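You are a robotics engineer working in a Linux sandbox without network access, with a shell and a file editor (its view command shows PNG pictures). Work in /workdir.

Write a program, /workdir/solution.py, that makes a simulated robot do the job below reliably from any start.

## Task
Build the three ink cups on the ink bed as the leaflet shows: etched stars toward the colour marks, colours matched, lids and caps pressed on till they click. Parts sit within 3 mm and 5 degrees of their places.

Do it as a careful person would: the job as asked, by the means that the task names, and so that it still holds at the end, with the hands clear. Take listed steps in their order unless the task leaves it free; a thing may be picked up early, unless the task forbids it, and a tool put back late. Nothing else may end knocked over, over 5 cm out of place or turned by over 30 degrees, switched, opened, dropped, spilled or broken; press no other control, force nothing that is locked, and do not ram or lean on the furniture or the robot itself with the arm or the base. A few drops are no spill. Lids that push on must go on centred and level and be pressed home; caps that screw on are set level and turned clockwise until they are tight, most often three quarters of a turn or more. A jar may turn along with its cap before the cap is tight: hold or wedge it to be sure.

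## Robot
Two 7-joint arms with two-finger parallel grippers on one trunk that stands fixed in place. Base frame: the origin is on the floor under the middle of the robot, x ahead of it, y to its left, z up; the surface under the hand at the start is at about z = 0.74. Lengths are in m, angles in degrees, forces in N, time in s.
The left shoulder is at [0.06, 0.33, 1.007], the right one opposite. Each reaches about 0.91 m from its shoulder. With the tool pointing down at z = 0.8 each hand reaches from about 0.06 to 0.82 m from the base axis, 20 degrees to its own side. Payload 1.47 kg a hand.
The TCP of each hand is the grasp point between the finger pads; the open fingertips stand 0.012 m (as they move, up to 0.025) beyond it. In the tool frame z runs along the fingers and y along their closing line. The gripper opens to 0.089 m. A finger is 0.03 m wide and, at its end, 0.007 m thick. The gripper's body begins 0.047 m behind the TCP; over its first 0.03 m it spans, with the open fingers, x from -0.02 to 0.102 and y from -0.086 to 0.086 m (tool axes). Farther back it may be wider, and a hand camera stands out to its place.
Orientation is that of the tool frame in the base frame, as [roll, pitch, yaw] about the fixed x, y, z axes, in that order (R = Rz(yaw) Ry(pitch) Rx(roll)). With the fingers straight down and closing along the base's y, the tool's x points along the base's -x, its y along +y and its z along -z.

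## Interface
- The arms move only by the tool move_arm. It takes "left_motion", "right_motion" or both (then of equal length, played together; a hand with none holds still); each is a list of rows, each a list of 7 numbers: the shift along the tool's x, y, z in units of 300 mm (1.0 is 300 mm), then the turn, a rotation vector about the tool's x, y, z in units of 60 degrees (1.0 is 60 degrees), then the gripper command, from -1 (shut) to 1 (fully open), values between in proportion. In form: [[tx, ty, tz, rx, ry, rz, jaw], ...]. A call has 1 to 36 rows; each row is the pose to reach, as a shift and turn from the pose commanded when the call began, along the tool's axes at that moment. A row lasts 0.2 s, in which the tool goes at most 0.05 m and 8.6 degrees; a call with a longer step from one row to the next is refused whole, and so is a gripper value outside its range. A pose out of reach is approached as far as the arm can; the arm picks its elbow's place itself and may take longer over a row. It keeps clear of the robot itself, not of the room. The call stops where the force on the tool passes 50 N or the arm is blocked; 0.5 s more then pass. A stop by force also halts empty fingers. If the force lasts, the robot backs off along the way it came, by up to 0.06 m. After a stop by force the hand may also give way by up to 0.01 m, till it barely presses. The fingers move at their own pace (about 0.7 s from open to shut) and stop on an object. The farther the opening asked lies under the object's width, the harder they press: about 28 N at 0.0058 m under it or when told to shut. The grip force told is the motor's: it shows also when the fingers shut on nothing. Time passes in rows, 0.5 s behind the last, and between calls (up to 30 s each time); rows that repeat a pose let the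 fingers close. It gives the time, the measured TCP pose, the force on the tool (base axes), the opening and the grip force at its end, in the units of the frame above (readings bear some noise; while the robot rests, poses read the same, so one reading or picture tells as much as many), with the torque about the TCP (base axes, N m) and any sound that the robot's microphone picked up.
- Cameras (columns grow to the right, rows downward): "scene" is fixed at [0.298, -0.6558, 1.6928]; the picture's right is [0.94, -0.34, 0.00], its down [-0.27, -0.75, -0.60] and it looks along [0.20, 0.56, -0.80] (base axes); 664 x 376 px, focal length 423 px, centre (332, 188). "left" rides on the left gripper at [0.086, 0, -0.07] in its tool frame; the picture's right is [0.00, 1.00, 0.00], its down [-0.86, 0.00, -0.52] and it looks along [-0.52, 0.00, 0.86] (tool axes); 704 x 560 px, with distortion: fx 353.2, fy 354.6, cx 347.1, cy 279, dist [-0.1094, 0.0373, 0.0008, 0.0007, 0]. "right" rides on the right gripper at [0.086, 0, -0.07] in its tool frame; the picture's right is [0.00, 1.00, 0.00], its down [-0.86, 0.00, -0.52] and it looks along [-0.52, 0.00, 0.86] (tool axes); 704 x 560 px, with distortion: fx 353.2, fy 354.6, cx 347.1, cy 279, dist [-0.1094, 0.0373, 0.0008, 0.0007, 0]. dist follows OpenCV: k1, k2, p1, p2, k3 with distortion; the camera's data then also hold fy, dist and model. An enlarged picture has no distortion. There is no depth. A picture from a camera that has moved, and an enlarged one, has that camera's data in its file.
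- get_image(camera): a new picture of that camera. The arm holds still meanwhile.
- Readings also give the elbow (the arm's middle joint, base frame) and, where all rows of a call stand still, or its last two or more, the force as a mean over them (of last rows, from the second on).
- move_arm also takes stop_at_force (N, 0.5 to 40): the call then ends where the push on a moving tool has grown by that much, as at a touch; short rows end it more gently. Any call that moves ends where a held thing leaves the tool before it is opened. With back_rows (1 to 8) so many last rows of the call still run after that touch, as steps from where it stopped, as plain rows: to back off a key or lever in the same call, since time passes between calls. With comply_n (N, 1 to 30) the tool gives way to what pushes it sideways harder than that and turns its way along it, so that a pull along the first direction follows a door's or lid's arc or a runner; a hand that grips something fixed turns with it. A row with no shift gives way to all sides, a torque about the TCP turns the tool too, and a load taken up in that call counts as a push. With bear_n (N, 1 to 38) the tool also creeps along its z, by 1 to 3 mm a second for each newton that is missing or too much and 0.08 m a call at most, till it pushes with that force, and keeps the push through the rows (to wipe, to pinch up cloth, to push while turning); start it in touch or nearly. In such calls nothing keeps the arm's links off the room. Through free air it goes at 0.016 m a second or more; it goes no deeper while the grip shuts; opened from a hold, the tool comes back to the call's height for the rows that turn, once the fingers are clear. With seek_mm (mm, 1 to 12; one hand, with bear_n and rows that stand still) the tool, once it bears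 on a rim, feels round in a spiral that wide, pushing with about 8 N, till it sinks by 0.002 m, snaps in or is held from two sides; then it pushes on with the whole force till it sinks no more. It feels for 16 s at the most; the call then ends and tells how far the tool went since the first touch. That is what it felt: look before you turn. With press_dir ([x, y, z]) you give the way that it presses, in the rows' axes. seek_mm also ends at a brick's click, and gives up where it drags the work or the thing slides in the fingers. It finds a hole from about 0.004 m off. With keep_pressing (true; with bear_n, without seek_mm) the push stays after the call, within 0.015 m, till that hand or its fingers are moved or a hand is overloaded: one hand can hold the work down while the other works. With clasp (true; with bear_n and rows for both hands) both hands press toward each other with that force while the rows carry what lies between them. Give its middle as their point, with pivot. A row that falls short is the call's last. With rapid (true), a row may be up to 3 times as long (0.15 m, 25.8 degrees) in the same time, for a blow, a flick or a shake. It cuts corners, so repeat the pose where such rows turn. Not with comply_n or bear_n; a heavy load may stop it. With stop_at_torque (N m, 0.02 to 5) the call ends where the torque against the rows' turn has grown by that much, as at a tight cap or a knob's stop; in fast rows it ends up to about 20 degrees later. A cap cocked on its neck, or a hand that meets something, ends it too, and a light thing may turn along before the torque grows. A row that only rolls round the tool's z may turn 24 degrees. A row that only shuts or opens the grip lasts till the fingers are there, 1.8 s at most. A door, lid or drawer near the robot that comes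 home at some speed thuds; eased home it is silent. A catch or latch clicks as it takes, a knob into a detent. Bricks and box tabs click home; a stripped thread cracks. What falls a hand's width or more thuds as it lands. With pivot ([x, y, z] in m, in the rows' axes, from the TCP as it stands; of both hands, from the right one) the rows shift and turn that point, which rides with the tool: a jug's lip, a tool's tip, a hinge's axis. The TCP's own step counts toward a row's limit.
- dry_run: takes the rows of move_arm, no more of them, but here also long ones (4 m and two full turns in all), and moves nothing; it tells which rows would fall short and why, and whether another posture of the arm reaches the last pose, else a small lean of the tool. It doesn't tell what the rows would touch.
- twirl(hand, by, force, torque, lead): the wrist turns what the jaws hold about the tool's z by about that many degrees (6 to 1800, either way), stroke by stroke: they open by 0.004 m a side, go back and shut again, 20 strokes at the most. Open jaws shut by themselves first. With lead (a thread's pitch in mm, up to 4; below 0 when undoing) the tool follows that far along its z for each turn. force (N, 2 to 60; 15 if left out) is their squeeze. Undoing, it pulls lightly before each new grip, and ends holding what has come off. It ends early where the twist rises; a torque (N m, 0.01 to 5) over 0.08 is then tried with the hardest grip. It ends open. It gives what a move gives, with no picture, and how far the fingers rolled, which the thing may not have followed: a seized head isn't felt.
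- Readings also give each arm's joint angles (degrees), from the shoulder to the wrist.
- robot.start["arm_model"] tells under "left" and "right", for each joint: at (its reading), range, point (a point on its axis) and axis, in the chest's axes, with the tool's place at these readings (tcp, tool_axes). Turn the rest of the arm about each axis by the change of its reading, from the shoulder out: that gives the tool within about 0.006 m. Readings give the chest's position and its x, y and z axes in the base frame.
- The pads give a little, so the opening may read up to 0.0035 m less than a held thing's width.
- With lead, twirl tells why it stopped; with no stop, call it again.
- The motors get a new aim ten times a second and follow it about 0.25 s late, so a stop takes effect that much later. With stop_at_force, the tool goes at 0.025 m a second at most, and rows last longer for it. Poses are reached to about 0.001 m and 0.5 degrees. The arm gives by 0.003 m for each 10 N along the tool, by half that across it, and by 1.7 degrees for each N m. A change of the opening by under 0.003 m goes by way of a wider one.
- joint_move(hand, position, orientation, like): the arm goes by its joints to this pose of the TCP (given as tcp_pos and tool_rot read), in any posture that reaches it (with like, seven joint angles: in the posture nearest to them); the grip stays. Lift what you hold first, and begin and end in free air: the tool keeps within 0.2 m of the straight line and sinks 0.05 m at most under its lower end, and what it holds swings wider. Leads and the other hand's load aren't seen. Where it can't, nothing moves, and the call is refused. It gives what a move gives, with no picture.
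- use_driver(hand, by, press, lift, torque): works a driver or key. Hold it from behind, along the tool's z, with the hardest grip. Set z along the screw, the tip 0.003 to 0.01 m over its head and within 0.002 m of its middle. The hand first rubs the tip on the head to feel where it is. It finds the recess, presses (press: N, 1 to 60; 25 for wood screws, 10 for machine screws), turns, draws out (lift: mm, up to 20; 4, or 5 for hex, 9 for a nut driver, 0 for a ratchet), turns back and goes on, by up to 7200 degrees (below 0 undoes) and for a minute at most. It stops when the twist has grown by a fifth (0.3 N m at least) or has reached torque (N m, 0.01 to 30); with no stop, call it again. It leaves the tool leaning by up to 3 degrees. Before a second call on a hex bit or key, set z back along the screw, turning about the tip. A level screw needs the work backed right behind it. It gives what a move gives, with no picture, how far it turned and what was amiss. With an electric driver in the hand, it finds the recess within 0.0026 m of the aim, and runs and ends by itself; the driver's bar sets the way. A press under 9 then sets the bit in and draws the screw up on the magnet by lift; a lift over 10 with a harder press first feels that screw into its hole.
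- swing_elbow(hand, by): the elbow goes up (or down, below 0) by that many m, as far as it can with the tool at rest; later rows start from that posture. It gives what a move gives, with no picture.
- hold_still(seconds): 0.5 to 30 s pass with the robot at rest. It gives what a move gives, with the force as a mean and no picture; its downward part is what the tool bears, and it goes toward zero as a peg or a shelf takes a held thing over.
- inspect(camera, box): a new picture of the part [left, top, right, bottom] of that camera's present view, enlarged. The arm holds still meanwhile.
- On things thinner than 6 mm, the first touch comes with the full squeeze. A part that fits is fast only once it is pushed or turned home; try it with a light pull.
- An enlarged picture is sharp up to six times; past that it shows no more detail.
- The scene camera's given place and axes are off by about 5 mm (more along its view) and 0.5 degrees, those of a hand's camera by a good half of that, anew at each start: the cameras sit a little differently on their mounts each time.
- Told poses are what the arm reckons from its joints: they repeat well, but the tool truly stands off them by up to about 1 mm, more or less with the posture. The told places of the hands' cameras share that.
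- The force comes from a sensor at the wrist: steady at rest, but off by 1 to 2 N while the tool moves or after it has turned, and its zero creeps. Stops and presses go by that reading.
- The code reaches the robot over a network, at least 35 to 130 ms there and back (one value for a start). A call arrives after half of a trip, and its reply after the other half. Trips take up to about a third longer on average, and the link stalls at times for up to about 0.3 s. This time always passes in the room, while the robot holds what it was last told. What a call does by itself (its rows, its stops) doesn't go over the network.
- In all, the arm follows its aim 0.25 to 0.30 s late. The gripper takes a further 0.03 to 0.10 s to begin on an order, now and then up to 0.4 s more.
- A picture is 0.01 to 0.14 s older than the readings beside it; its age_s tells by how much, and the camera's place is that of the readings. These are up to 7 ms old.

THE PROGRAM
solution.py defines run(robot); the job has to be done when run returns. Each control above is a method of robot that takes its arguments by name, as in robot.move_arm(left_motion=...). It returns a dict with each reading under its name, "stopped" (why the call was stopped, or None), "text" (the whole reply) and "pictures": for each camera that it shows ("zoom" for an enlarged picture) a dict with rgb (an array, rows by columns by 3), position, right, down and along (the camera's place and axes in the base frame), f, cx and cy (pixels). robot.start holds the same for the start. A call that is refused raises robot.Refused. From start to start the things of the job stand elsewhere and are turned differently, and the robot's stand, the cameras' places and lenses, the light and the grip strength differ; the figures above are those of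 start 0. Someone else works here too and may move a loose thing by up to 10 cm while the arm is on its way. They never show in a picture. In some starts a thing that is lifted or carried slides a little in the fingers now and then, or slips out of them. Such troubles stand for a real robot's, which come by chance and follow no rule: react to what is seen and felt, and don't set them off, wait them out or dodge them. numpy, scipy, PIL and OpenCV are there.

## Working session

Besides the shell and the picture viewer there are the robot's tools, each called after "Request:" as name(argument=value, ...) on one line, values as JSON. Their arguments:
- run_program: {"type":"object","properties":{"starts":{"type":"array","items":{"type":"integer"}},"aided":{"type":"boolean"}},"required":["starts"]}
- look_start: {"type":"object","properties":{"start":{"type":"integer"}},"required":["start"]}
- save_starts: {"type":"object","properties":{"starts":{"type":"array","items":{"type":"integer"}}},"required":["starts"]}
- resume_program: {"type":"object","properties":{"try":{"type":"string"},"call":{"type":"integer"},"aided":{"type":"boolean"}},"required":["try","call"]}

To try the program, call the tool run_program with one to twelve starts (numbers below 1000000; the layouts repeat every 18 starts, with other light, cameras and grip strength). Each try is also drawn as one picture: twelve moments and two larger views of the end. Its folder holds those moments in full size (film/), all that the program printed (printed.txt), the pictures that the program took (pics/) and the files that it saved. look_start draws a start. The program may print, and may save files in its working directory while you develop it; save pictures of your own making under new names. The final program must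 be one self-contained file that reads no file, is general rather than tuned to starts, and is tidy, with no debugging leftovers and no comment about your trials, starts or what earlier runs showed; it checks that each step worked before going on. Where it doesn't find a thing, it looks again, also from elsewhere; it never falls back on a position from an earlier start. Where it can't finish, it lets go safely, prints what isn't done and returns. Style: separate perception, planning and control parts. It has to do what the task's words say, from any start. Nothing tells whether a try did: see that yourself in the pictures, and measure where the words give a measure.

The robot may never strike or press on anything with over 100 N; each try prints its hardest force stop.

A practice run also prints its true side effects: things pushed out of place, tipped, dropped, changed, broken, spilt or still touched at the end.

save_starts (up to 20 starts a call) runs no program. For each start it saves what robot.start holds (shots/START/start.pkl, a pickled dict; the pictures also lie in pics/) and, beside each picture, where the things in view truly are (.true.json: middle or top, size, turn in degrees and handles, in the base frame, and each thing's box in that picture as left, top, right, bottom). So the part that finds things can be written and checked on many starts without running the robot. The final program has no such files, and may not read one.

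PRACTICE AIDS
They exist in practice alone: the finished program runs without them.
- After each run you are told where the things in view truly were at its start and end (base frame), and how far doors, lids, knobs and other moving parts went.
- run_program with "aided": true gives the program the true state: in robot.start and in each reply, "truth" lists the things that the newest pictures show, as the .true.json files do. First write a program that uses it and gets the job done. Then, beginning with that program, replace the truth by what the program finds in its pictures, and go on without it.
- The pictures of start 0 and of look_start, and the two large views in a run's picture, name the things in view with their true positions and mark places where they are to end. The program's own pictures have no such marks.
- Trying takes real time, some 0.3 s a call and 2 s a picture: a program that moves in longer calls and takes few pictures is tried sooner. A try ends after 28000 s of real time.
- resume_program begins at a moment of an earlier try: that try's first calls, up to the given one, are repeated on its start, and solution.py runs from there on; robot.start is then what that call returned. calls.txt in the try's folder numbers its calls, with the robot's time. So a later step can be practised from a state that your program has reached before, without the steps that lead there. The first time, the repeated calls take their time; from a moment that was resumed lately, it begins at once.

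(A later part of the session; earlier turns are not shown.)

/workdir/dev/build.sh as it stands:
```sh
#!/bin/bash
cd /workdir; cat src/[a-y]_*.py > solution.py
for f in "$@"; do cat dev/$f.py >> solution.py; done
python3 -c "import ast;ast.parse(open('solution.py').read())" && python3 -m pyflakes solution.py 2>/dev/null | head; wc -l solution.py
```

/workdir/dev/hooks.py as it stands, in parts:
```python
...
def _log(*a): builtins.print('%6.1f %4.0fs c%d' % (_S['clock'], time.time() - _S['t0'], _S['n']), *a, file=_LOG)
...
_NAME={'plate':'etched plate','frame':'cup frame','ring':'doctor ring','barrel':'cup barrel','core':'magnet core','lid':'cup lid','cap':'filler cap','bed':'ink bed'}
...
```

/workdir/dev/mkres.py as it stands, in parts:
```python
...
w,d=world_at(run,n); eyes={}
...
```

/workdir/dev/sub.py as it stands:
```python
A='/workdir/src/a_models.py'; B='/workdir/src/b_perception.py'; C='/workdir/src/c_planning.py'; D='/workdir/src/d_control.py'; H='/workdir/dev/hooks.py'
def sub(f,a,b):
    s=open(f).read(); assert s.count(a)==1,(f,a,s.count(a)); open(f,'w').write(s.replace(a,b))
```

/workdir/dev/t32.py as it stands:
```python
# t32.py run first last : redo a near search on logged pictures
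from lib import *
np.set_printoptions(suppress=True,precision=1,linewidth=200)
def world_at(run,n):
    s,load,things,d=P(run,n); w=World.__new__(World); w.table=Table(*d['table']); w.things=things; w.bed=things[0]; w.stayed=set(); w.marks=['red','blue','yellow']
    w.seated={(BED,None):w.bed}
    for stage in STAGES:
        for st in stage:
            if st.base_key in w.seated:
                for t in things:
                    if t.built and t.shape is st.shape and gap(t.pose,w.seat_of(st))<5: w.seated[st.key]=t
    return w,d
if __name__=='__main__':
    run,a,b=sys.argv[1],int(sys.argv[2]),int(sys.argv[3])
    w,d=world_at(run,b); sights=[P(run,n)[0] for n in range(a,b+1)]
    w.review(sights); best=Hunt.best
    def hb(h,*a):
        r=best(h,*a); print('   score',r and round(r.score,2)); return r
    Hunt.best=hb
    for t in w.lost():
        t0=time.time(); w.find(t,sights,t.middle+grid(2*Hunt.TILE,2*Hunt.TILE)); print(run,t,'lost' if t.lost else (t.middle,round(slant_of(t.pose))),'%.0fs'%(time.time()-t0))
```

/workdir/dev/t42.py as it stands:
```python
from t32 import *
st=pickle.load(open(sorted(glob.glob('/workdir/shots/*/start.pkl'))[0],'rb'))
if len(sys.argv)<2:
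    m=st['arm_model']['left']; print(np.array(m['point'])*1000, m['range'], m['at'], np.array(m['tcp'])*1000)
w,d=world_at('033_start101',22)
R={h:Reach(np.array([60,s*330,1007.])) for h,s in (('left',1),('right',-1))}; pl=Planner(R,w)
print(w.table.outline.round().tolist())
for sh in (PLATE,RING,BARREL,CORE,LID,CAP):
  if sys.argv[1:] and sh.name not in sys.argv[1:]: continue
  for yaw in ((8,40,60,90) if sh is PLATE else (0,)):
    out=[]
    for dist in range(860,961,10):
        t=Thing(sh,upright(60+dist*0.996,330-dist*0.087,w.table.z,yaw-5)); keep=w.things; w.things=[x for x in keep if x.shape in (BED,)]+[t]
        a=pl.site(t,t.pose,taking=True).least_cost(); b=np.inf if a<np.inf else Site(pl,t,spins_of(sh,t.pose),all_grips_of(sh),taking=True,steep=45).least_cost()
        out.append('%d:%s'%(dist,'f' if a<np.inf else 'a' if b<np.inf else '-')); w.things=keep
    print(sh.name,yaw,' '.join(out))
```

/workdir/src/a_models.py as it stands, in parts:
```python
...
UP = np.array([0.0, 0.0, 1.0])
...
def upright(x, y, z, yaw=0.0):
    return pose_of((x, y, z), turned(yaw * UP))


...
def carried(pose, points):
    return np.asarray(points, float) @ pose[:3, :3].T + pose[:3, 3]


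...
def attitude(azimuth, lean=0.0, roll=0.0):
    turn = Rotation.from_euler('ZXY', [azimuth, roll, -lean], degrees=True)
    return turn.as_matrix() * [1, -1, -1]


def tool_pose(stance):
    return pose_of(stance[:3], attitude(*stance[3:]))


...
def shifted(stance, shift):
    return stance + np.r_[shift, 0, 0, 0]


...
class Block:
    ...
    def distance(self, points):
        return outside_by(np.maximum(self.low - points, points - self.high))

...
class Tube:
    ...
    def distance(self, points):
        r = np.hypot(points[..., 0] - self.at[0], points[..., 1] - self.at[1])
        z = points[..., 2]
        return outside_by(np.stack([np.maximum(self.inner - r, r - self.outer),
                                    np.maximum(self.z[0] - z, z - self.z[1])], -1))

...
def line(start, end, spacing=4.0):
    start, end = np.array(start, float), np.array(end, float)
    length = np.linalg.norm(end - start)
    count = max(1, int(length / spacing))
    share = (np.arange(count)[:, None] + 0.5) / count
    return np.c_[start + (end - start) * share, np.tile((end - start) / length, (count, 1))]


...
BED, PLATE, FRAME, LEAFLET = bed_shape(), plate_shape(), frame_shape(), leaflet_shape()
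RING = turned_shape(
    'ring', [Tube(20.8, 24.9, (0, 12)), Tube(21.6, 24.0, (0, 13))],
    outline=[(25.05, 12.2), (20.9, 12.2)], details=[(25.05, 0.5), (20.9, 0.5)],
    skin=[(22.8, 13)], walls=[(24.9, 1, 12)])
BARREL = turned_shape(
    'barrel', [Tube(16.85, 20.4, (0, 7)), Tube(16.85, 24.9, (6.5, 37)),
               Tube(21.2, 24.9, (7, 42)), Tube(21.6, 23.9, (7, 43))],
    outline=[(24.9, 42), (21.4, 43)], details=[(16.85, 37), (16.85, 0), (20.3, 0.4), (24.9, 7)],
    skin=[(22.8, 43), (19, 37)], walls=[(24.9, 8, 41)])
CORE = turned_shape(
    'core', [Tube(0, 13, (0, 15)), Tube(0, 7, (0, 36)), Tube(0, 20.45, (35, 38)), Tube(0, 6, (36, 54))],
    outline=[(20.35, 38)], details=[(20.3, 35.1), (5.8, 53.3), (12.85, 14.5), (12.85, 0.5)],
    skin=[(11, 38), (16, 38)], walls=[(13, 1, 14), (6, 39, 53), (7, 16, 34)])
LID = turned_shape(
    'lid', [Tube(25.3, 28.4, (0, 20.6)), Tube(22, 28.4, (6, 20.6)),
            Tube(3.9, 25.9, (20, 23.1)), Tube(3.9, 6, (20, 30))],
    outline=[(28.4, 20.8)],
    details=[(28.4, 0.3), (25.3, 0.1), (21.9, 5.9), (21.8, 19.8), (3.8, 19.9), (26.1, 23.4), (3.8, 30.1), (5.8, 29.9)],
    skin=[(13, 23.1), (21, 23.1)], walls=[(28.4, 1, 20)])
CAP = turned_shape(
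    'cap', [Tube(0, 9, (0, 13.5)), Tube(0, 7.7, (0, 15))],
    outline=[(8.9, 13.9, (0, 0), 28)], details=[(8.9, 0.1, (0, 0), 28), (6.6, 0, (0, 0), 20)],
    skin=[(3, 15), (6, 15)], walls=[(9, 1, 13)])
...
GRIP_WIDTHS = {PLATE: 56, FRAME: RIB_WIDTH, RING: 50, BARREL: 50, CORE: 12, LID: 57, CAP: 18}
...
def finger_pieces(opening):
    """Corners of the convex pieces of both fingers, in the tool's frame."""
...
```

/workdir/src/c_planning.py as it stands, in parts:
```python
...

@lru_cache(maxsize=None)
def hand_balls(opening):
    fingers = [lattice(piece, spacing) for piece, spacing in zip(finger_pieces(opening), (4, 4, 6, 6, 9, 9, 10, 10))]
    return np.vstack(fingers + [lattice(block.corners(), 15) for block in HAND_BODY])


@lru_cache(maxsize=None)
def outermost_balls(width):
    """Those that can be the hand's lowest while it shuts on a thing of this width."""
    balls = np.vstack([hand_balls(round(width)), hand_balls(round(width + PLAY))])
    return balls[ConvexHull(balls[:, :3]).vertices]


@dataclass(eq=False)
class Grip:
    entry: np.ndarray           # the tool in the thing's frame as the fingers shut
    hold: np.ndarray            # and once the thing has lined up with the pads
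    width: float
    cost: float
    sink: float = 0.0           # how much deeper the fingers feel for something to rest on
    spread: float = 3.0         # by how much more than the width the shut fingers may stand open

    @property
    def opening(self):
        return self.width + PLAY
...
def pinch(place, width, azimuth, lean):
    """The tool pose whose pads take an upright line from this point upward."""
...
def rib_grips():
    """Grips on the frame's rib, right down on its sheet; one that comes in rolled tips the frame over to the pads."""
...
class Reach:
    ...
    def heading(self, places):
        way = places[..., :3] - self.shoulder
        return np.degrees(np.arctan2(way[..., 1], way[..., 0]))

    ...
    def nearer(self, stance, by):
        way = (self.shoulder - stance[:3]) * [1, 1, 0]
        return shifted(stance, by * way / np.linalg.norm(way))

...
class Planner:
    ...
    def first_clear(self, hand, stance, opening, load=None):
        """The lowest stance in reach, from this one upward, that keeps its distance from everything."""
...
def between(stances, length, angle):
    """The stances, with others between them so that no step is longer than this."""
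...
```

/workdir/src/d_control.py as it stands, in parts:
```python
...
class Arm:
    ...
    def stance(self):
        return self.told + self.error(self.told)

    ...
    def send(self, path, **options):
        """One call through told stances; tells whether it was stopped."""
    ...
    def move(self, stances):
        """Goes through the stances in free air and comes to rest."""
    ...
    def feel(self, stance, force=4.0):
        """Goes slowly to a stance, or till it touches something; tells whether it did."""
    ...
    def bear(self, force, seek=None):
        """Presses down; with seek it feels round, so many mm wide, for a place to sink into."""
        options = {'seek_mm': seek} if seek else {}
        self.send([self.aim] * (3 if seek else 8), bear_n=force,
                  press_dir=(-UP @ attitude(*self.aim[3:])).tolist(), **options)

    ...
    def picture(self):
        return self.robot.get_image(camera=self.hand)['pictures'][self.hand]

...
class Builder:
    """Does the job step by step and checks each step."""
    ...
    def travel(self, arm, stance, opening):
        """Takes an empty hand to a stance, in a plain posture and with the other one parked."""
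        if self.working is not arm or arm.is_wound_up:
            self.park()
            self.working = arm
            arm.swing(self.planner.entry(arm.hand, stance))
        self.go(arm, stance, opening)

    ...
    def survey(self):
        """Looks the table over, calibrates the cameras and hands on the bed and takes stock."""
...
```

```bash
cd /workdir/dev; cat > e1.py <<'E'
from sub import *
sub(C,'''@lru_cache(maxsize=None)
def grips_of(shape):
    """The grips with which a thing can be fitted into its seat."""
    if shape is FRAME:
        return rib_grips()
    width = GRIP_WIDTHS[shape]
    heights = {PLATE: [2.5], RING: [2.5, 5], BARREL: [22], CORE: [39.5, 42.5], LID: [3], CAP: [2.5]}[shape]
    ways = [(0, 0)] if shape.is_round else product((0, 180), (0, -12, 12))
    grips = []
    for (azimuth, x), z, lean in product(ways, heights, (-15, 0, 10, 20, 28, 35, 42, 50, 57)):
        pose = pinch(np.array([x, 0, z]), width, azimuth, lean)
        grips.append(Grip(pose, pose, width, (lean / 20) ** 2 + (x / 10) ** 2 + (z - heights[0]) / 10 + (lean < 0)))
    return grips


@lru_cache(maxsize=None)
def all_grips_of(shape):
    """Those, and grips from all round on a thing's flanks for when it does not stand upright."""
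    flanks = [(2 * radius, line(low * UP, high * UP, 0.5)[:, :3], 0) for radius, low, high in shape.walls]
    if shape is PLATE:
        flanks = [(GRIP_WIDTHS[PLATE], line((-40, 0, 5), (40, 0, 5), 0.5)[:, :3], azimuth) for azimuth in (0, 180)]
    grips = list(grips_of(shape))
''','''@lru_cache(maxsize=None)
def grips_of(shape, off_centre=(0, -12, 12)):
    """The grips with which a thing can be fitted into its seat."""
    if shape is FRAME:
        return rib_grips()
    width = GRIP_WIDTHS[shape]
    heights = {PLATE: [2.5], RING: [2.5, 5], BARREL: [22], CORE: [39.5, 42.5], LID: [3], CAP: [2.5]}[shape]
    ways = [(0, 0)] if shape.is_round else product((0, 180), off_centre)
    grips = []
    for (azimuth, x), z, lean in product(ways, heights, (-15, 0, 10, 20, 28, 35, 42, 50, 57)):
        pose = pinch(np.array([x, 0, z]), width, azimuth, lean)
        grips.append(Grip(pose, pose, width, (lean / 20) ** 2 + (x / 10) ** 2 + (z - heights[0]) / 10 + (lean < 0)))
    return grips


@lru_cache(maxsize=None)
def all_grips_of(shape):
    """Those, and grips from all round on a thing's flanks for when it does not stand upright or lies far off."""
    flanks = [(2 * radius, line(low * UP, high * UP, 0.5)[:, :3], 0) for radius, low, high in shape.walls]
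    grips = list(grips_of(shape))
    if shape is PLATE:
        flanks = [(GRIP_WIDTHS[PLATE], line((-40, 0, 5), (40, 0, 5), 0.5)[:, :3], azimuth) for azimuth in (0, 180)]
        grips += grips_of(shape, (-25, 25, -38, 38))
''')
E
PYTHONPATH=. python3 e1.py; sed -i 's/range(860,961,10)/range(800,941,10)/' t42.py; sed -i 's/(8,40,60,90)/(0,10,20,30,40,60,90)/' t42.py; ./build.sh hooks; OMP_NUM_THREADS=1 python3 t42.py plate; grep -h "take plate" ../runs/033*/log.txt | head -3; grep -n -A12 "take plate" ../runs/033_start101/log.txt | cut -c1-220 | head -30
```

```text
2363 solution.py
[[1046.0, -697.0], [1046.0, 699.0], [290.0, 695.0], [222.0, 551.0], [226.0, -545.0], [274.0, -697.0]]
plate 0 800:f 810:f 820:f 830:f 840:f 850:f 860:f 870:f 880:f 890:a 900:a 910:a 920:- 930:- 940:-
plate 10 800:f 810:f 820:f 830:f 840:f 850:f 860:f 870:f 880:f 890:a 900:a 910:a 920:- 930:- 940:-
plate 20 800:f 810:f 820:f 830:f 840:f 850:f 860:f 870:f 880:f 890:a 900:a 910:- 920:- 930:- 940:-
plate 30 800:f 810:f 820:f 830:f 840:f 850:f 860:f 870:f 880:a 890:a 900:- 910:- 920:- 930:- 940:-
plate 40 800:f 810:f 820:f 830:f 840:f 850:f 860:a 870:- 880:- 890:- 900:- 910:- 920:- 930:- 940:-
plate 60 800:- 810:- 820:- 830:- 840:- 850:- 860:- 870:- 880:- 890:- 900:- 910:- 920:- 930:- 940:-
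plate 90 800:- 810:- 820:- 830:- 840:- 850:- 860:- 870:- 880:- 890:- 900:- 910:- 920:- 930:- 940:-
  95.4  128s c51   take plate [465.  163.1 738.7] right cost 3.5 pick [478.7 156.8 765.1 155.3  10.   -0. ] put [635.9 -87.3 781.1   0.1  10.    0. ] the plate of the right cup slant 0 -> 0 w56
 138.1  179s c67   take plate [767.3 486.8 738.7] left cost 6.2 pick [773.9 481.  765.1 -40.9  10.   -0. ] put [ 642.1    0.7  781.1 -179.9   10.    -0. ] the plate of the middle cup slant 0 -> 0 w56
 167.5  213s c82   take plate [890.3 273.  738.7] left cost 9.0 pick [886.6 272.4 767.5   9.   35.   -0. ] put [647.2  88.8 783.5   0.1  35.    0. ] the plate of the left cup slant 0 -> 0 w56
60:  95.4  128s c51   take plate [465.  163.1 738.7] right cost 3.5 pick [478.7 156.8 765.1 155.3  10.   -0. ] put [635.9 -87.3 781.1   0.1  10.    0. ] the plate of the right cup slant 0 -> 0 w56
61- 104.9  135s c52     r 4  [650.5 -87.3 863.1  22.3   0.   -0.1] dev [-0.8 -0.2 -1.1] w0.0 F [ 0.5  0.  -0.6] q [22 39  1 79 -1 62  0] e1202 dt9.5   
62- 109.5  139s c53     r 20  [478.5 156.9 848.3 155.3   9.9   0.1] dev [-0.2  0.1 -1.8] w68.0 F [-0.1 -0.5 -1.9] q [  25   48   32   74  -15   67 -100] e1172 dt4.6   
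63- 109.5  141s c54     picture 19
64- 109.5  141s c54   seen plate [465.  163.1 738.7] 0.81 -0.1 [0.2 0.2]
65- 111.1  142s c55     r 4  [478.9 156.3 783.  155.3   9.9   0.2] dev [ 0.  -0.6 -1.2] w68.0 F [-0.1 -0.3 -2.1] q [  26   52   30   76  -17   60 -100] e1150 dt1.6   
66- 113.1  144s c56     r 7 {'stop_at_force': 4.0} [479.  156.9 764.3 155.3   9.9   0.1] dev [ 0.1 -0.  -0.4] w68.0 F [-0.4 -0.2  0.2] q [  26   54   30   76  -17   58 -100] e1141 dt2.0   
67- 114.8  146s c57     r 1  [479.1 156.7 764.5 155.3   9.9   0.2] dev [ 0.2 -0.2 -0.2] w55.9 F [-0.1  1.3  0.4] q [  26   54   30   76  -17   58 -100] e1141 dt1.7   
68- 121.3  154s c58     r 25  [625.4 -87.6 865.3   0.3  10.    0. ] dev [ 0.1 -0.3 -0.8] w55.9 F [-0.1  1.  -2.8] q [30 28 -6 99 -2 44 25] e1242 dt6.5   err [-1.1  0.5 -1.9] tilt 0
69- 121.3  156s c59     picture 20
70- 121.3  156s c59   held plate True 0.89 [-0.3  0.   0.4 -0.  -0.2  0.1]
71- 121.3  156s c59   seat [-0.3 -0.1 -0.  -0.  -0.   0. ]
72- 121.3  156s c59   insert [635.5 -87.3 781.3   0.2  10.2  -0. ]
--
85: 138.1  179s c67   take plate [767.3 486.8 738.7] left cost 6.2 pick [773.9 481.  765.1 -40.9  10.   -0. ] put [ 642.1    0.7  781.1 -179.9   10.    -0. ] the plate of the middle cup slant 0 -> 0 w56
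86- 143.1  182s c68     r 17  [ 349.2 -429.5  998.3    0.2   10.2    0.1] dev [-0.9 -0.8 -1.7] w67.6 F [0.1 0.4 0.5] q [  9 -47 -24 149 -17  66  -4] e1242 dt5.0   
87- 145.3  185s c69     SWING l True [666.5 458.3 940.  -40.9  10.    0. ] dev [ 0.2 -0.1 -0.5  0.1  0.   0.1] [  0 -45 -17 150 -11  64 -10] q [-24  26  11  88   4  60 -56] dt2.2 
88- 147.3  186s c70     l 7  [773.3 480.9 848.5 -40.9   9.9  -0.2] dev [-0.7 -0.1 -1.6] w67.6 F [ 0.   0.2 -0.6] q [-19  60  10  47   0  68 -55] e1109 dt2.0   
89- 147.3  188s c71     picture 22
90- 147.3  188s c71   seen plate [767.3 486.8 738.7] 0.78 -0.2 [ 0.4 -0.7]
91- 148.9  189s c72     l 4  [774.  480.3 785.6 -40.9   9.9  -0.1] dev [-0.4  0.1  0.5] w67.6 F [ 0.   0.4 -0.2] q [-19  64   9  51   0  60 -56] e1090 dt1.6   
92- 150.9  190s c73     l 7 {'stop_at_force': 4.0} [774.6 480.5 766.2 -40.9  10.   -0.1] dev [0.2 0.3 0.6] w67.6 F [0.2 0.2 0. ] q [-18  66   9  50   0  59 -56] e1081 dt2.0   
93- 152.4  193s c74     l 1  [774.6 480.2 766.7 -41.2  10.   -0.1] dev [ 0.2 -0.   1.1] w55.9 F [ 1.8 -0.1  1.4] q [-19  66   9  50   0  59 -56] e1080 dt1.5   
94- 160.2  203s c75     l 30  [ 642.6    6.7  866.7 -180.     9.9   -0.1] dev [-0.3  0.5  0.6] w55.9 F [-0.1 -0.2 -4.6] q [  16   61   30   43  -21   89 -144] e1108 dt7.8   err [ 0.3  0.3 -0.8] tilt 0
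95- 160.2  205s c76     picture 23
96- 160.2  205s c76   held plate True 0.90 [-0.2 -0.1  0.2  0.   0.2 -0.3]
97- 160.2  205s c76   seat [-0.7 -0.1 -0.   0.  -0.  -0.1]
--
109: 167.5  213s c82   take plate [890.3 273.  738.7] left cost 9.0 pick [886.6 272.4 767.5   9.   35.   -0. ] put [647.2  88.8 783.5   0.1  35.    0. ] the plate of the left cup slant 0 -> 0 w56
110- 174.2  218s c83     l 29  [887.  272.  853.1   8.9  35.1  -0.2] dev [ 0.4 -0.4  0.6] w67.6 F [0.3 0.7 0.3] q [ 13  64 -15  52   6  31  15] e1089 dt6.7   
```

```bash
cd /workdir/dev; cat mkres.py; cat drops.py; sed -n 1,12p ../runs/033_start101/calls.txt | cut -c1-150; grep -n "bed \[" ../runs/033_start101/log.txt | cut -c1-1500
```

```text
# mkres.py run picture [extra python] : writes dev/res.py, a hook that restores the world as it was at a logged picture
from t32 import *
import re,base64
run,n=sys.argv[1],int(sys.argv[2])
w,d=world_at(run,n); eyes={}
for k in range(n,0,-1):
    e=pickle.load(open('%s/p%03d.pkl'%(rundir(run),k),'rb')); eyes.setdefault(e['hand'],e['eye'])
    if len(eyes)==2: break
marks=eval(re.search(r" bed \[[^\]]*\] (\[[^\]]*\])",open(rundir(run)+'/log.txt').read())[1])
blob=base64.b64encode(pickle.dumps(dict(eyes=eyes,things=d['things'],table=d['table'],hand=d['hand'],marks=marks,load=d['load']))).decode()
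open('/workdir/dev/res.py','w').write('''

import base64
def _restore(b):
    d = pickle.loads(base64.b64decode(%r)); SH = {s.name: s for s in (BED, PLATE, FRAME, LEAFLET, RING, BARREL, CORE, LID, CAP)}
    for h, e in d['eyes'].items(): b.arms[h].eye.__dict__.update(e)
    w = b.world = World.__new__(World); w.table = Table(*d['table']); w.things = [Thing(SH[t[0]], t[1], t[2], 1.0, t[3], t[4]) for t in d['things']]
    w.bed = w.things[0]; w.stayed = set(); w.marks = d['marks']; w.seated = {(BED, None): w.bed}
    for st in (st for stage in STAGES for st in stage):
        for t in w.things:
            if st.base_key in w.seated and t.built and t.shape is st.shape and gap(t.pose, w.seat_of(st)) < 5: w.seated[st.key] = t
    b.planner = Planner({h: a.reach for h, a in b.arms.items()}, w); arm = b.working = b.arms[d['hand']]; arm.opening = arm.width
    %s
Builder.survey = _restore
_run2 = run
def run(robot):
    robot.start = dict({'arm_model': {'left': {'point': [[0.06, 0.33, 0.0]]}, 'right': {'point': [[0.06, -0.33, 0.0]]}}}, **robot.start)
    robot.start['pictures'] = {h: robot.get_image(camera=h)['pictures'][h] for h in ('left', 'right')}
    _run2(robot)
'''%(blob,sys.argv[3] if len(sys.argv)>3 else ''))


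# ---- practice: forced drops ----
_rng = np.random.default_rng(int(time.time() * 1000) % 100000); _D = {'left': 6, 'fresh': False}
def _fresh(r, c, b, carry): _D['fresh'] = _D['left'] > 0 and _rng.random() < {PLATE: 0.05, FRAME: 0.5, RING: 0.12}.get(carry.thing.shape, 0.3)
_wrap(Builder, 'take', after=_fresh)
_send3 = Arm.send
def _send4(arm, path, **o):
    if _D['fresh'] and arm.load is not None and len(path) > 5 and not o:
        _D['fresh'] = False; _D['left'] -= 1
        k = int(_rng.integers(3, min(len(path), 24))); start = arm.aim; path = path[:k + 1] + [path[min(k + 1, len(path) - 1)]] * 5
        rows = [[*(twist_of(inverse(tool_pose(start)) @ tool_pose(s)) / np.repeat((300, 60), 3)).tolist(), float(2 * (arm.width + 7) / FULL_OPENING - 1) if k - 1 <= i <= k + 2 else -1.0] for i, s in enumerate(path)]
        reply = arm.robot.move_arm(**{f'{arm.hand}_motion': rows}); arm.aim = path[-1]; arm.note(reply); arm.aim = arm.told
        _log('    FORCED', arm.stance, k, reply['stopped'])
        return _send3(arm, [arm.aim] * 4)
    return _send3(arm, path, **o)
Arm.send = _send4
1 5.4 s move_arm
2 10.8 s move_arm
3 12.4 s joint_move
4 12.5 s get_image
5 15.4 s joint_move
6 15.5 s get_image
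7 16.9 s joint_move
8 17.0 s get_image
9 18.6 s joint_move
10 18.7 s get_image
11 20.7 s joint_move
12 20.8 s get_image
56:  95.4  128s c51 bed [650.9   0.8 754.7   0.    0.    0.1] ['red', 'blue', 'yellow'] [('bed', [651.0, 1.0], 0.66), ('red lid', [424.0, -207.0], 0.8), ('cap', [563.0, -333.0], 0.79), ('ring', [434.0, 331.0], 0.79), ('cap', [658.0, -385.0], 0.78), ('cap', [541.0, -387.0], 0.78), ('core', [752.0, -498.0], 0.76), ('frame', [787.0, -78.0], 0.75), ('ring', [755.0, 171.0], 0.73), ('plate', [465.0, 163.0], 0.73), ('ring', [625.0, 452.0], 0.72), ('core', [583.0, -471.0], 0.72), ('blue barrel', [664.0, 307.0], 0.71), ('leaflet', [898.0, -17.0], 0.69), ('yellow barrel', [456.0, 498.0], 0.68), ('red barrel', [573.0, 284.0], 0.65), ('plate', [767.0, 487.0], 0.65), ('yellow lid', [799.0, -360.0], 0.64), ('plate', [890.0, 273.0], 0.64), ('blue lid', [562.0, -187.0], 0.64), ('core', [753.0, -285.0], 0.56)]
467: 660.8  996s c308   review bed [650.9   0.8 754.7] 0.92 0.0 [0.3 0.2]
472: 661.8 1001s c310   review bed [650.9   0.8 754.7] 0.93 0.0 [0.4 0.3]
477: 662.8 1007s c312   review bed [650.9   0.8 754.7] 0.92 0.0 [0.4 0.3]
482: 663.8 1013s c314   review bed [650.9   0.8 754.7] 0.93 0.0 [0.3 0.4]
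512: 695.8 1085s c332   review bed [650.9   0.8 754.7] 0.91 0.1 [0.1 0. ]
517: 696.8 1089s c334   review bed [650.9   0.8 754.7] 0.93 0.1 [0.5 0. ]
544: 722.4 1140s c349   review bed [650.9   0.8 754.7] 0.76 0.3 [ 0.5 -0.1]
549: 723.3 1145s c351   review bed [650.9   0.8 754.7] 0.77 0.3 [ 0.5 -0.1]
554: 724.3 1151s c353   review bed [650.9   0.8 754.7] 0.76 0.3 [0.5 0. ]
559: 725.3 1155s c355   review bed [650.9   0.8 754.7] 0.74 0.3 [0.4 0. ]
```

```bash
cd /workdir; sed -n '/^class World/,$p' src/b_perception.py
```

```text
class World:
    """What is known of the table and of the things on it."""

    def __init__(self, bed, sights):
        self.bed, self.table = bed, find_table(sights, bed.pose[2, 3] - BED_HEIGHT)
        self.marks = mark_colours(bed, sights)
        self.things = [bed]
        self.seated = {(BED, None): bed}        # by shape and station
        self.stayed = set()                     # things that seemed to be gone and were not
        self.restock(sights)

    def seat_of(self, step):
        return self.seated[step.base_key].pose @ upright(*step.place)

    def add_to_work(self, part, step):
        part.pose, part.built, part.lost = self.seat_of(step), True, False
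        self.seated[step.key] = part

    def loose(self):
        return [thing for thing in self.things if not thing.built and thing.shape is not LEAFLET]

    def lost(self):
        """The things whose places are in doubt, the topmost first."""
        return sorted((thing for thing in self.things if thing.lost), key=lambda thing: -thing.middle[2])

    def parts_for(self, step):
        colour = self.marks[step.station] if step.shape in COLOURED else None
        return [part for part in self.loose() if part.shape is step.shape and part.colour == colour]

    def wanting(self):
        """How many things of each shape were never seen."""
        counts = {shape: count - sum(thing.shape is shape for thing in self.things) for shape, count in STOCK.items()}
        return {shape: count for shape, count in counts.items() if count > 0}

    def restock(self, sights):
        """Searches pictures for upright things that were never seen."""
        self.things += take_stock(self.wanting(), sights, self.table, self.things)

    def others(self, thing):
        return [other for other in self.things if other is not thing and not other.lost]

    def sighting(self, thing, sights, span=4.0, swing=3.0, load=(), share=0.24):
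        """A thing as the pictures show it near its place, with a low score if they do not; None out of view."""
        seen, rise = replace(thing), 0.3 if thing.built else 1.0
        return seen if locate(seen, sights, self.others(thing) + list(load), span, swing, share, rise) else None

    def seat_shown(self, step, sight, part):
        """A step's seat in one picture: as all that is built shows it, and then as its base does close by."""
        seat, base = Thing(step.shape, self.seat_of(step)), self.seated[step.base_key]
        hiding = self.others(part) + [part]
        traces = {thing: Trace(sight, thing, hiding).rebase(inverse(seat.pose) @ thing.pose)
                  for thing in self.seated.values()}
        whole, near = [trace for trace in traces.values() if len(trace.edges)], traces[base]
        if whole:
            slide(seat, whole, grid(3, 0.5))
            refine(seat, whole, seat.pose, (2, 2, 0.001, 0.001, 0.001, 0.3), (1.0, 0.6, 0.4))
        close = np.linalg.norm(near.edges[:, :2], axis=1) < step.shape.radius + 25
        if close.sum() > 15:
            near.edges = near.edges[close]
            slide(seat, [near], grid(1.5, 0.5), reluctance=5.0)
            refine(seat, [near], seat.pose, (1, 1, 0.001, 0.001, 0.001, 0.001 if step.shape.is_round else 0.3),
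                   (0.6, 0.4, 0.4))
        return seat.pose

    def drift(self, thing, sight, load):
        """How far a built thing stands aside of its place on the bed, as far as one picture shows both."""
        bed, seen = (self.sighting(one, [sight], 3.0, 0.5, [load], share=0.08) for one in (self.bed, thing))
        if bed is None or seen is None or min(bed.score, seen.score) < CLEAR:
            return np.zeros(3)
        return (seen.pose - bed.pose @ inverse(self.bed.pose) @ thing.pose)[:3, 3] * [1, 1, 0]

    def review(self, sights):
        """Notes which loose parts in view are gone from their places."""
        for thing in self.loose():
            if not thing.lost and thing not in self.stayed:
                seen = self.sighting(thing, sights, share=0.62)
                thing.lost = seen is not None and not bears_out(seen, thing)

    def is_reversed(self, cap, sight):
        """Whether a close picture shows that a standing cap is the other way up; only its mouth tells."""
        def merit(pose):
            option = replace(cap, pose=pose)
            locate(option, [sight], self.others(cap), 2.0, rise=1.0)
            return (option.score - CLEAR) * len(Trace(sight, option, self.others(cap)).edges)

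        return abs(cap.pose[2, 2]) > 0.9 and merit(cap.reversed()) > merit(cap.pose)

    def open_seats(self, shape):
        """The poses of a part that has fallen into a seat of its kind, or onto the rim of one."""
        steps = [step for stage in stages_left(self.seated) for step in stage
                 if step.shape is shape and step.base_key in self.seated]
        return [self.seat_of(step) @ upright(0, 0, rise, yaw)
                for step in steps for rise in (0, step.catch) for yaw in ([0] if shape.is_round else [0, 180])]

    def find(self, thing, sights, places, bar=CLEAR):
        """Searches pictures for a lost part near some places; it may lie any way up, and on or under other things."""
        others, unseen = self.others(thing), [other for other in self.lost() if other is not thing]
        found = Hunt(thing, sights, self.table, others, unseen, bar).best(places, self.open_seats(thing.shape))
        if found is None:
            if any(not other.built and other.distance(thing.corners).min() < 8 for other in others):
                thing.lost = False
                self.stayed.add(thing)
            return
        moved, agreement = np.linalg.norm(found.middle - thing.middle), found.pose[:3, 2] @ thing.pose[:3, 2]
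        if found.shape is RING and slant_of(found.pose) > 90 or found.shape is CAP and moved < 20 and agreement < -0.7:
            found.pose = found.reversed()       # their ends look alike
        rest = replace(found, pose=found.at_rest(self.table.z))
        found = rest if np.linalg.norm(rest.corners - found.corners, axis=1).max() < 3.5 else found
        if moved < 3:
            self.stayed.add(thing)
        thing.pose, thing.score, thing.lost, thing.fallen = found.pose, found.score, False, True

    def is_astray(self, thing):
        """Whether a loose part does not stand upright on the table."""
        return thing.pose[2, 3] > self.table.z + 3 or slant_of(thing.pose) > 3
```

```bash
cd /workdir/dev; python3 mkres.py 033_start101 19; cat > exp.py <<'E'

def _tr(name, near):
    oo = [x for x in _S['rep'].get('truth') or [] if x['name'] == _NAME[name]]
    if not oo: return None
    x = min(oo, key=lambda x: np.linalg.norm(1000 * np.array(x['centre'][:2]) - near[:2]))
    return {k: v for k, v in x.items() if k in ('centre', 'yaw', 'turn', 'tilt')}
def _exp(b):
    b.survey(); w = b.world
    for name, near, hand, forces in (('plate', (890, 273), 'left', (6, 12, 22)), ('ring', (755, 171), 'left', (3, 6)), ('lid', (799, -360), 'right', (3, 8)), ('frame', (787, -78), 'right', (4, 10))):
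        t = min((t for t in w.things if t.shape.name == name), key=lambda t: np.linalg.norm(t.pose[:2, 3] - near))
        arm = b.arms[hand]; r = arm.reach
        pts = carried(t.pose, t.shape.skin); p = pts[np.argmin([r.distance(q) for q in pts])]
        if name == 'frame': p = carried(t.pose, (0, -125 if carried(t.pose, (0, -125, 0))[1] < carried(t.pose, (0, 125, 0))[1] else 125, 2))
        st = r.stance(pinch(p - 2.5 * UP, 0, r.heading(p), 55)); st = shifted(st, (p[2] - (carried(tool_pose(st), np.vstack(finger_pieces(0)))[:, 2].min())) * UP)
        b.travel(arm, b.planner.first_clear(hand, shifted(st, 15 * UP), 0), 0.0)
        w.things.remove(t)
        arm.move([shifted(st, 8 * UP)])
        _log('EXP before', name, _tr(name, p))
        arm.feel(shifted(st, -4 * UP), 3.0)
        for f in forces:
            arm.bear(f)
            s0 = arm.aim
            arm.send(between([s0, r.nearer(s0, 20)], 3, 2)[1:], bear_n=f, press_dir=(-UP @ attitude(*arm.aim[3:])).tolist())
            _log('EXP after', name, f, _tr(name, p))
        arm.move([shifted(arm.stance, 70 * UP)]); arm.picture()
Builder.build = _exp
E
./build.sh hooks res exp; grep -n "^54 " ../runs/033_start101/calls.txt
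```

```text
2408 solution.py
54:54 109.6 s get_image
```

Request:
resume_program(try="033_start101", call=54, aided=true)

```text
start 101: the program ran to its end; ended at 210 s after 53 calls; force stops 0; side effects: none; picture: runs/034_start101/film.png
truly, at the start (base frame, m): etched plate middle [0.767, 0.485, 0.745], turned 49.0 degrees; etched plate middle [0.889, 0.271, 0.745], turned -81.0 degrees; etched plate middle [0.464, 0.163, 0.745], turned 65.0 degrees; cup frame middle [0.787, -0.078, 0.75], turned -80.0 degrees; doctor ring middle [0.754, 0.17, 0.746], turned 2.0 degrees; doctor ring middle [0.434, 0.33, 0.746], turned -43.0 degrees; doctor ring middle [0.625, 0.451, 0.746], turned 50.0 degrees; cup barrel middle [0.572, 0.284, 0.761], turned -44.0 degrees; cup barrel middle [0.664, 0.307, 0.761], turned 159.0 degrees; cup barrel middle [0.456, 0.497, 0.761], turned -92.0 degrees; magnet core middle [0.751, -0.498, 0.767], turned 112.0 degrees; magnet core middle [0.752, -0.286, 0.767], turned 172.0 degrees; magnet core middle [0.582, -0.471, 0.767], turned 134.0 degrees; cup lid middle [0.423, -0.208, 0.755], turned 70.0 degrees; cup lid middle [0.561, -0.188, 0.755], turned 99.0 degrees; cup lid middle [0.798, -0.36, 0.755], turned -82.0 degrees
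truly, at the end (base frame, m): etched plate middle [0.767, 0.485, 0.745], turned 49.0 degrees; etched plate middle [0.835, 0.274, 0.745], turned -80.0 degrees; etched plate middle [0.464, 0.163, 0.745], turned 65.0 degrees; cup frame middle [0.776, -0.082, 0.75], turned -89.0 degrees; doctor ring middle [0.746, 0.171, 0.746], turned 2.0 degrees; doctor ring middle [0.434, 0.33, 0.746], turned -43.0 degrees; doctor ring middle [0.625, 0.451, 0.746], turned 50.0 degrees; cup barrel middle [0.572, 0.284, 0.761], turned -44.0 degrees; cup barrel middle [0.664, 0.307, 0.761], turned 159.0 degrees; cup barrel middle [0.456, 0.497, 0.761], turned -92.0 degrees; magnet core middle [0.751, -0.498, 0.767], turned 112.0 degrees; magnet core middle [0.752, -0.286, 0.767], turned 172.0 degrees; magnet core middle [0.582, -0.471, 0.767], turned 134.0 degrees; cup lid middle [0.423, -0.208, 0.755], turned 70.0 degrees; cup lid middle [0.561, -0.188, 0.755], turned 99.0 degrees; cup lid middle [0.798, -0.36, 0.755], turned -83.0 degrees
[210 c51] Not done: the plate of the left cup, the plate of the middle cup, the plate of the right cup, the frame, the ring of the left cup, the ring of the middle cup, the ring of the right cup, the barrel of the left cup, the barrel of the middle cup, the barrel of the right cup, the core of the left cup, the core of the middle cup, the core of the right cup, the lid of the left cup, the lid of the middle cup, the lid of the right cup, the cap of the left cup, the cap of the middle cup, the cap of the right cup.
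```

```bash
cd /workdir; cut -c1-230 runs/034_start101/log.txt | grep -v picture
```

```text
 115.5  107s c1     r 25  [ 349.7 -429.4  999.7   -0.1    9.9    0. ] dev [-0.3 -0.6 -0.3] w68.0 F [ 0.   0.4 -0.4] q [-30 -42   7 149  10  64 -28] e1259 dt115.5   
 118.1  110s c2     SWING l True [679.3 300.3 940.   -2.8  55.    0. ] dev [ 0.  -0.6  0.4  0.1 -0.1  0.2] [  0 -45 -18 150 -11  64 -10] q [  5  16  -2 133  -1 -24   1] dt2.6 
 120.7  112s c3     l 10  [861.6 291.5 793.9  -2.7  55.1   0.1] dev [-0.7  0.  -1. ] w0.0 F [ 0.3  0.8 -0.2] q [  3  63   0  79  -1 -17   2] e1095 dt2.6   
 121.7  113s c4     l 2  [862.2 291.8 783.2  -2.8  55.    0.1] dev [-0.1  0.3  0.3] w0.0 F [ 0.2  0.5 -0.1] q [  3  64   0  78  -1 -17   2] e1086 dt1.0   
 121.7  113s c4 EXP before plate {'centre': [0.889, 0.271, 0.745], 'yaw': -81.0, 'tilt': 0}
 123.4  116s c5     l 5 {'stop_at_force': 3.0} [862.7 291.4 776.2  -2.8  55.1   0.1] dev [ 0.4 -0.1  5.3] w0.0 F [-0.3 -0.1  0.8] q [  3  66  -1  77  -1 -18   2] e1080 dt1.7 STOP  
 125.6  119s c6     l 8 {'bear_n': 6} [863.1 291.4 776.1  -2.8  55.5  -0. ] dev [ 0.8 -0.1 -0.1] w0.0 F [-2.5  0.   6.3] q [  3  66   0  77  -1 -18   2] e1079 dt2.2   
 127.6  122s c7     l 7 {'bear_n': 6} [845.4 292.2 775.9  -2.7  56.    0.1] dev [ 2.3 -0.2 -0.2] w0.0 F [2.6 0.2 5.9] q [  3  63  -1  83  -1 -22   2] e1093 dt2.0   
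 127.6  122s c7 EXP after plate 6 {'centre': [0.877, 0.272, 0.745], 'yaw': -80.0, 'tilt': 0}
 129.8  125s c8     l 8 {'bear_n': 12} [845.2 292.2 775.8  -2.7  56.4   0.1] dev [-0.2  0.  -0.1] w0.0 F [-0.3 -0.1 11.8] q [  3  63  -1  83  -1 -23   2] e1092 dt2.2   
 131.9  129s c9     l 7 {'bear_n': 12} [828.1 293.3 775.7  -2.7  56.7   0.1] dev [ 2.9  0.1 -0.1] w0.0 F [ 4.5 -0.4 11.3] q [  3  61  -1  89  -1 -26   2] e1104 dt2.1   
 131.9  129s c9 EXP after plate 12 {'centre': [0.86, 0.273, 0.745], 'yaw': -80.0, 'tilt': 0}
 134.1  132s c10     l 8 {'bear_n': 22} [827.9 293.3 775.5  -2.7  57.3   0.1] dev [-0.2  0.  -0.2] w0.0 F [-3.  -0.1 21.6] q [  3  61  -1  89  -1 -27   2] e1102 dt2.2   
 136.1  135s c11     l 7 {'bear_n': 22} [812.8 294.1 775.5  -2.7  58.2   0.1] dev [ 4.9 -0.2  0. ] w0.0 F [ 7.7 -0.6 20.5] q [  3  60  -1  93  -1 -31   1] e1110 dt2.0   
 136.1  135s c11 EXP after plate 22 {'centre': [0.845, 0.274, 0.745], 'yaw': -80.0, 'tilt': 0}
 137.3  137s c12     l 3  [806.4 294.5 821.1  -2.7  55.1   0.1] dev [ -6.4   0.4 -24.4] w0.0 F [0.2 0.3 0. ] q [  3  50  -1  99  -1 -24   1] e1154 dt1.2   
 138.3  138s c13     l 2  [812.6 294.3 845.3  -2.7  58.3   0.1] dev [-0.2  0.2 -0.2] w0.0 F [ 0.   0.1 -0.3] q [  3  49  -1  99  -1 -26   1] e1159 dt1.0   
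 142.8  144s c15     l 18  [ 349.7  429.2 1000.8   -0.1    9.8   -0.3] dev [-0.3 -0.1  0.8] w0.0 F [-0.1 -0.3 -0.1] q [-22 -42   1 149   5  64 -24] e1259 dt4.5   
 145.3  146s c16     SWING l True [664.3 191.5 940.  -12.9  55.    0. ] dev [ 0.1 -0.1 -0.4  0.1  0.   0.2] [-22 -42   1 149   5  64 -24] q [ 11  16   3 133   2 -24  -2] dt2.5 
 147.3  148s c17     l 7  [720.2 178.3 797.3 -13.   55.    0.2] dev [-0.1 -0.4 -0.6] w0.0 F [0.2 0.1 0.1] q [ 13  46   0 115   0 -36  -1] e1175 dt2.0   
 148.4  149s c18     l 2  [720.1 178.4 785.7 -13.   55.    0.2] dev [-0.2 -0.3 -0.2] w0.0 F [-0.1  0.3 -0.1] q [ 13  47   0 114   0 -37  -1] e1167 dt1.1   
 148.4  149s c18 EXP before ring {'centre': [0.754, 0.17, 0.746], 'yaw': 2.0, 'tilt': 0}
 150.0  150s c19     l 4 {'stop_at_force': 3.0} [720.6 178.6 779.2 -13.   55.3   0.2] dev [ 0.3 -0.1  5.3] w0.0 F [-0.3 -0.3  0.5] q [ 13  49   0 114   0 -38  -1] e1161 dt1.6 STOP  
 152.2  153s c20     l 8 {'bear_n': 3} [720.9 179.3 778.9 -12.8  55.3  -0.2] dev [ 0.7  0.7 -0.3] w0.0 F [0.  0.6 2.8] q [ 12  49   1 114   0 -38   0] e1160 dt2.2   
 154.2  155s c21     l 7 {'bear_n': 3} [700.1 183.5 774.6 -12.9  54.9  -0.1] dev [-1.3 -0.3 -4.3] w0.0 F [ 0.2 -0.1 -0.2] q [ 12  47   1 118   0 -40   0] e1167 dt2.0   
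 154.2  155s c21 EXP after ring 3 {'centre': [0.746, 0.171, 0.746], 'yaw': 2.0, 'tilt': 0}
 156.4  157s c22     l 8 {'bear_n': 6} [701.3 183.2 766.1 -13.   55.3  -0.1] dev [ 1.2 -0.3 -8.5] w0.0 F [-3.4  0.9  7.1] q [ 12  49   1 117   0 -42  -1] e1159 dt2.2   
 158.4  159s c23     l 7 {'bear_n': 6} [685.1 186.7 766.  -13.   55.9  -0.1] dev [ 3.3 -1.  -0.1] w0.0 F [ 2.6 -0.3  5.8] q [ 12  48   1 121   0 -45  -1] e1163 dt2.0   
 158.4  159s c23 EXP after ring 6 {'centre': [0.746, 0.171, 0.746], 'yaw': 2.0, 'tilt': 0}
 159.6  160s c24     l 3  [682.1 187.9 829.9 -13.   54.9  -0.1] dev [-3.   1.2 -6.1] w0.0 F [-0.1 -0.2 -0.2] q [ 12  36   1 126   0 -37   0] e1213 dt1.2   
 160.6  161s c25     l 2  [685.5 187.  836.1 -12.9  56.    0. ] dev [0.4 0.3 0.1] w0.0 F [-0.1  0.1 -0.1] q [ 12  36   1 126   0 -38  -1] e1213 dt1.0   
 164.8  167s c27     l 17  [349.6 428.8 999.8   0.2  10.1  -0.2] dev [-0.4 -0.5 -0.2] w0.0 F [ 0.  -0.4  0.4] q [-18 -43  -3 150   2  63 -21] e1258 dt4.2   
 167.3  169s c28     SWING r True [ 679.5 -354.2  940.    -2.3   55.     0. ] dev [ 0.5  0.1  0.5  0.1  0.  -0.2] [-30 -42   7 149  10  64 -28] q [ -3  16   2 133   2 -24  -2] dt2.5 
 169.6  171s c29     r 8  [ 765.4 -357.5  807.8   -2.1   55.    -0.2] dev [ 0.4  0.1 -0.2] w0.0 F [ 0.9  2.  -0.8] q [ -3  47   1 109   1 -31  -2] e1170 dt2.3   
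 170.6  172s c30     r 2  [ 764.7 -357.2  796.3   -2.2   55.1    0.2] dev [-0.3  0.3  0.3] w0.0 F [ 0.8  2.1 -0.7] q [ -4  48   2 108   1 -32  -2] e1162 dt1.0   
 170.6  172s c30 EXP before lid {'centre': [0.798, -0.36, 0.755], 'yaw': -82.0, 'tilt': 0}
 172.4  174s c31     r 5 {'stop_at_force': 3.0} [ 765.  -357.8  787.7   -2.3   55.1    0.2] dev [-0.  -0.3  3.7] w0.0 F [-0.1  0.2  0.4] q [ -4  50   2 108   1 -33  -2] e1156 dt1.8 STOP  
 174.6  177s c32     r 8 {'bear_n': 3} [ 765.1 -357.8  787.5   -2.3   55.3    0.2] dev [ 0.1 -0.3 -0.2] w0.0 F [-1.2 -0.1  2.8] q [ -4  50   2 108   1 -33  -2] e1155 dt2.2   
 176.6  181s c33     r 7 {'bear_n': 3} [ 745.1 -356.3  785.8   -2.3   55.1    0.2] dev [-0.   0.7 -1.7] w0.0 F [ 0.  -0.2  0.2] q [ -4  48   2 112   1 -36  -2] e1164 dt2.0   
 176.6  181s c33 EXP after lid 3 {'centre': [0.787, -0.36, 0.755], 'yaw': -82.0, 'tilt': 0}
 178.8  185s c34     r 8 {'bear_n': 8} [ 745.  -356.4  768.2   -2.3   55.1    0.2] dev [ -0.1  -0.1 -17.6] w0.0 F [ 0.1 -0.3  0.2] q [ -4  51   2 111   1 -37  -2] e1151 dt2.2   
 180.8  187s c35     r 7 {'bear_n': 8} [ 729.6 -356.   763.4   -2.2   56.3    0.2] dev [ 4.6 -0.4 -4.8] w0.0 F [ 4.4 -0.2  7.7] q [ -4  51   2 114   0 -42  -2] e1151 dt2.0   
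 180.8  187s c35 EXP after lid 8 {'centre': [0.798, -0.36, 0.755], 'yaw': -83.0, 'tilt': 0}
 182.1  189s c36     r 3  [ 726.8 -356.2  826.4   -2.3   55.1    0.2] dev [-2.8 -0.2 -7. ] w0.0 F [-0.1  0.  -0.1] q [ -4  40   2 120   1 -34  -1] e1200 dt1.3   
 183.1  190s c37     r 2  [ 729.6 -355.2  832.9   -2.1   56.2    0.1] dev [ 0.   0.8 -0.5] w0.0 F [ 0.4 -0.5  0.1] q [ -4  39   2 119   1 -35  -2] e1200 dt1.0   
 187.3  196s c39     r 16  [ 349.9 -428.3 1000.4   -0.3   10.2    0. ] dev [-0.1  0.5  0.4] w0.0 F [-0.3 -1.8  1.1] q [-31 -43   8 149  11  64 -28] e1257 dt4.2   
 189.8  200s c40     SWING r True [ 671.  -224.5  940.     9.8   55.     0. ] dev [ 0.6  0.8  0.6  0.1  0.  -0.1] [-31 -43   8 149  11  64 -28] q [  8  16   3 133   2 -24  -2] dt2.5 
 192.2  202s c41     r 9  [ 796.9 -202.9  801.7   10.    55.     0.1] dev [-0.1 -0.   0.3] w0.0 F [-0.2 -0.2 -0.4] q [  8  53   2  97   1 -25  -3] e1142 dt2.4   
 193.2  204s c42     r 2  [ 797.1 -202.8  775.3   10.    55.     0.1] dev [0.1 0.1 0.4] w0.0 F [-0.4 -0.6 -0.1] q [  8  57   2  95   1 -27  -3] e1123 dt1.0   
 193.2  204s c42 EXP before frame {'centre': [0.787, -0.078, 0.75], 'yaw': -80.0, 'tilt': 0}
 195.1  206s c43     r 5 {'stop_at_force': 3.0} [ 798.1 -202.7  766.8   10.    55.     0.1] dev [1.1 0.2 3.9] w0.0 F [ 0.3  0.  -0.1] q [  8  58   2  94   1 -28  -3] e1116 dt1.9 STOP  
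 197.3  210s c44     r 8 {'bear_n': 4} [ 797.9 -202.2  766.7   10.    55.3    0.1] dev [ 0.9  0.6 -0.1] w0.0 F [0.8 0.  3.3] q [  8  58   2  94   1 -28  -3] e1116 dt2.2   
 199.3  215s c45     r 7 {'bear_n': 4} [ 779.2 -205.4  766.7   10.    55.5    0.1] dev [1.  0.2 0. ] w0.0 F [1.4 0.8 5. ] q [  8  56   2 100   1 -31  -3] e1126 dt2.0   
 199.3  215s c45 EXP after frame 4 {'centre': [0.781, -0.079, 0.75], 'yaw': -83.0, 'tilt': 0}
 201.5  219s c46     r 8 {'bear_n': 10} [ 779.  -205.4  766.5   10.    55.8    0.1] dev [-0.2  0.  -0.2] w0.0 F [-1.4  0.8 10. ] q [  8  56   2 100   1 -32  -3] e1125 dt2.2   
 203.5  223s c47     r 7 {'bear_n': 10} [ 762.7 -208.1  766.3    9.9   56.4    0. ] dev [ 3.4  0.7 -0.2] w0.0 F [ 4.1  0.8 10.4] q [  8  55   2 104   1 -35  -2] e1133 dt2.0   
 203.5  223s c47 EXP after frame 10 {'centre': [0.777, -0.081, 0.75], 'yaw': -88.0, 'tilt': 0}
 204.7  224s c48     r 3  [ 758.8 -209.1  826.2   10.    55.     0.1] dev [ -3.9  -0.9 -10.1] w0.0 F [0.5 0.1 0.4] q [  8  44   2 109   1 -28  -2] e1180 dt1.2   
 205.7  226s c49     r 2  [ 763.2 -207.9  835.9    9.6   56.5   -0.1] dev [ 0.4  0.2 -0.4] w0.0 F [ 0.7  0.2 -0.1] q [  9  44   2 109   2 -30  -3] e1181 dt1.0   
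 210.1  233s c51     r 18  [ 349.  -426.2  999.9   -0.4   10.     0.2] dev [-1.   2.6 -0.1] w0.0 F [-0.5 -1.3  0.9] q [ -5 -44 -13 149  -7  64 -12] e1255 dt4.4   
 210.1  233s c51 PRINT Not done: the plate of the left cup, the plate of the middle cup, the plate of the right cup, the frame, the ring of the left cup, the ring of the middle cup, the ring of the right cup, the barrel of the lef
 210.1  233s c51 END
```

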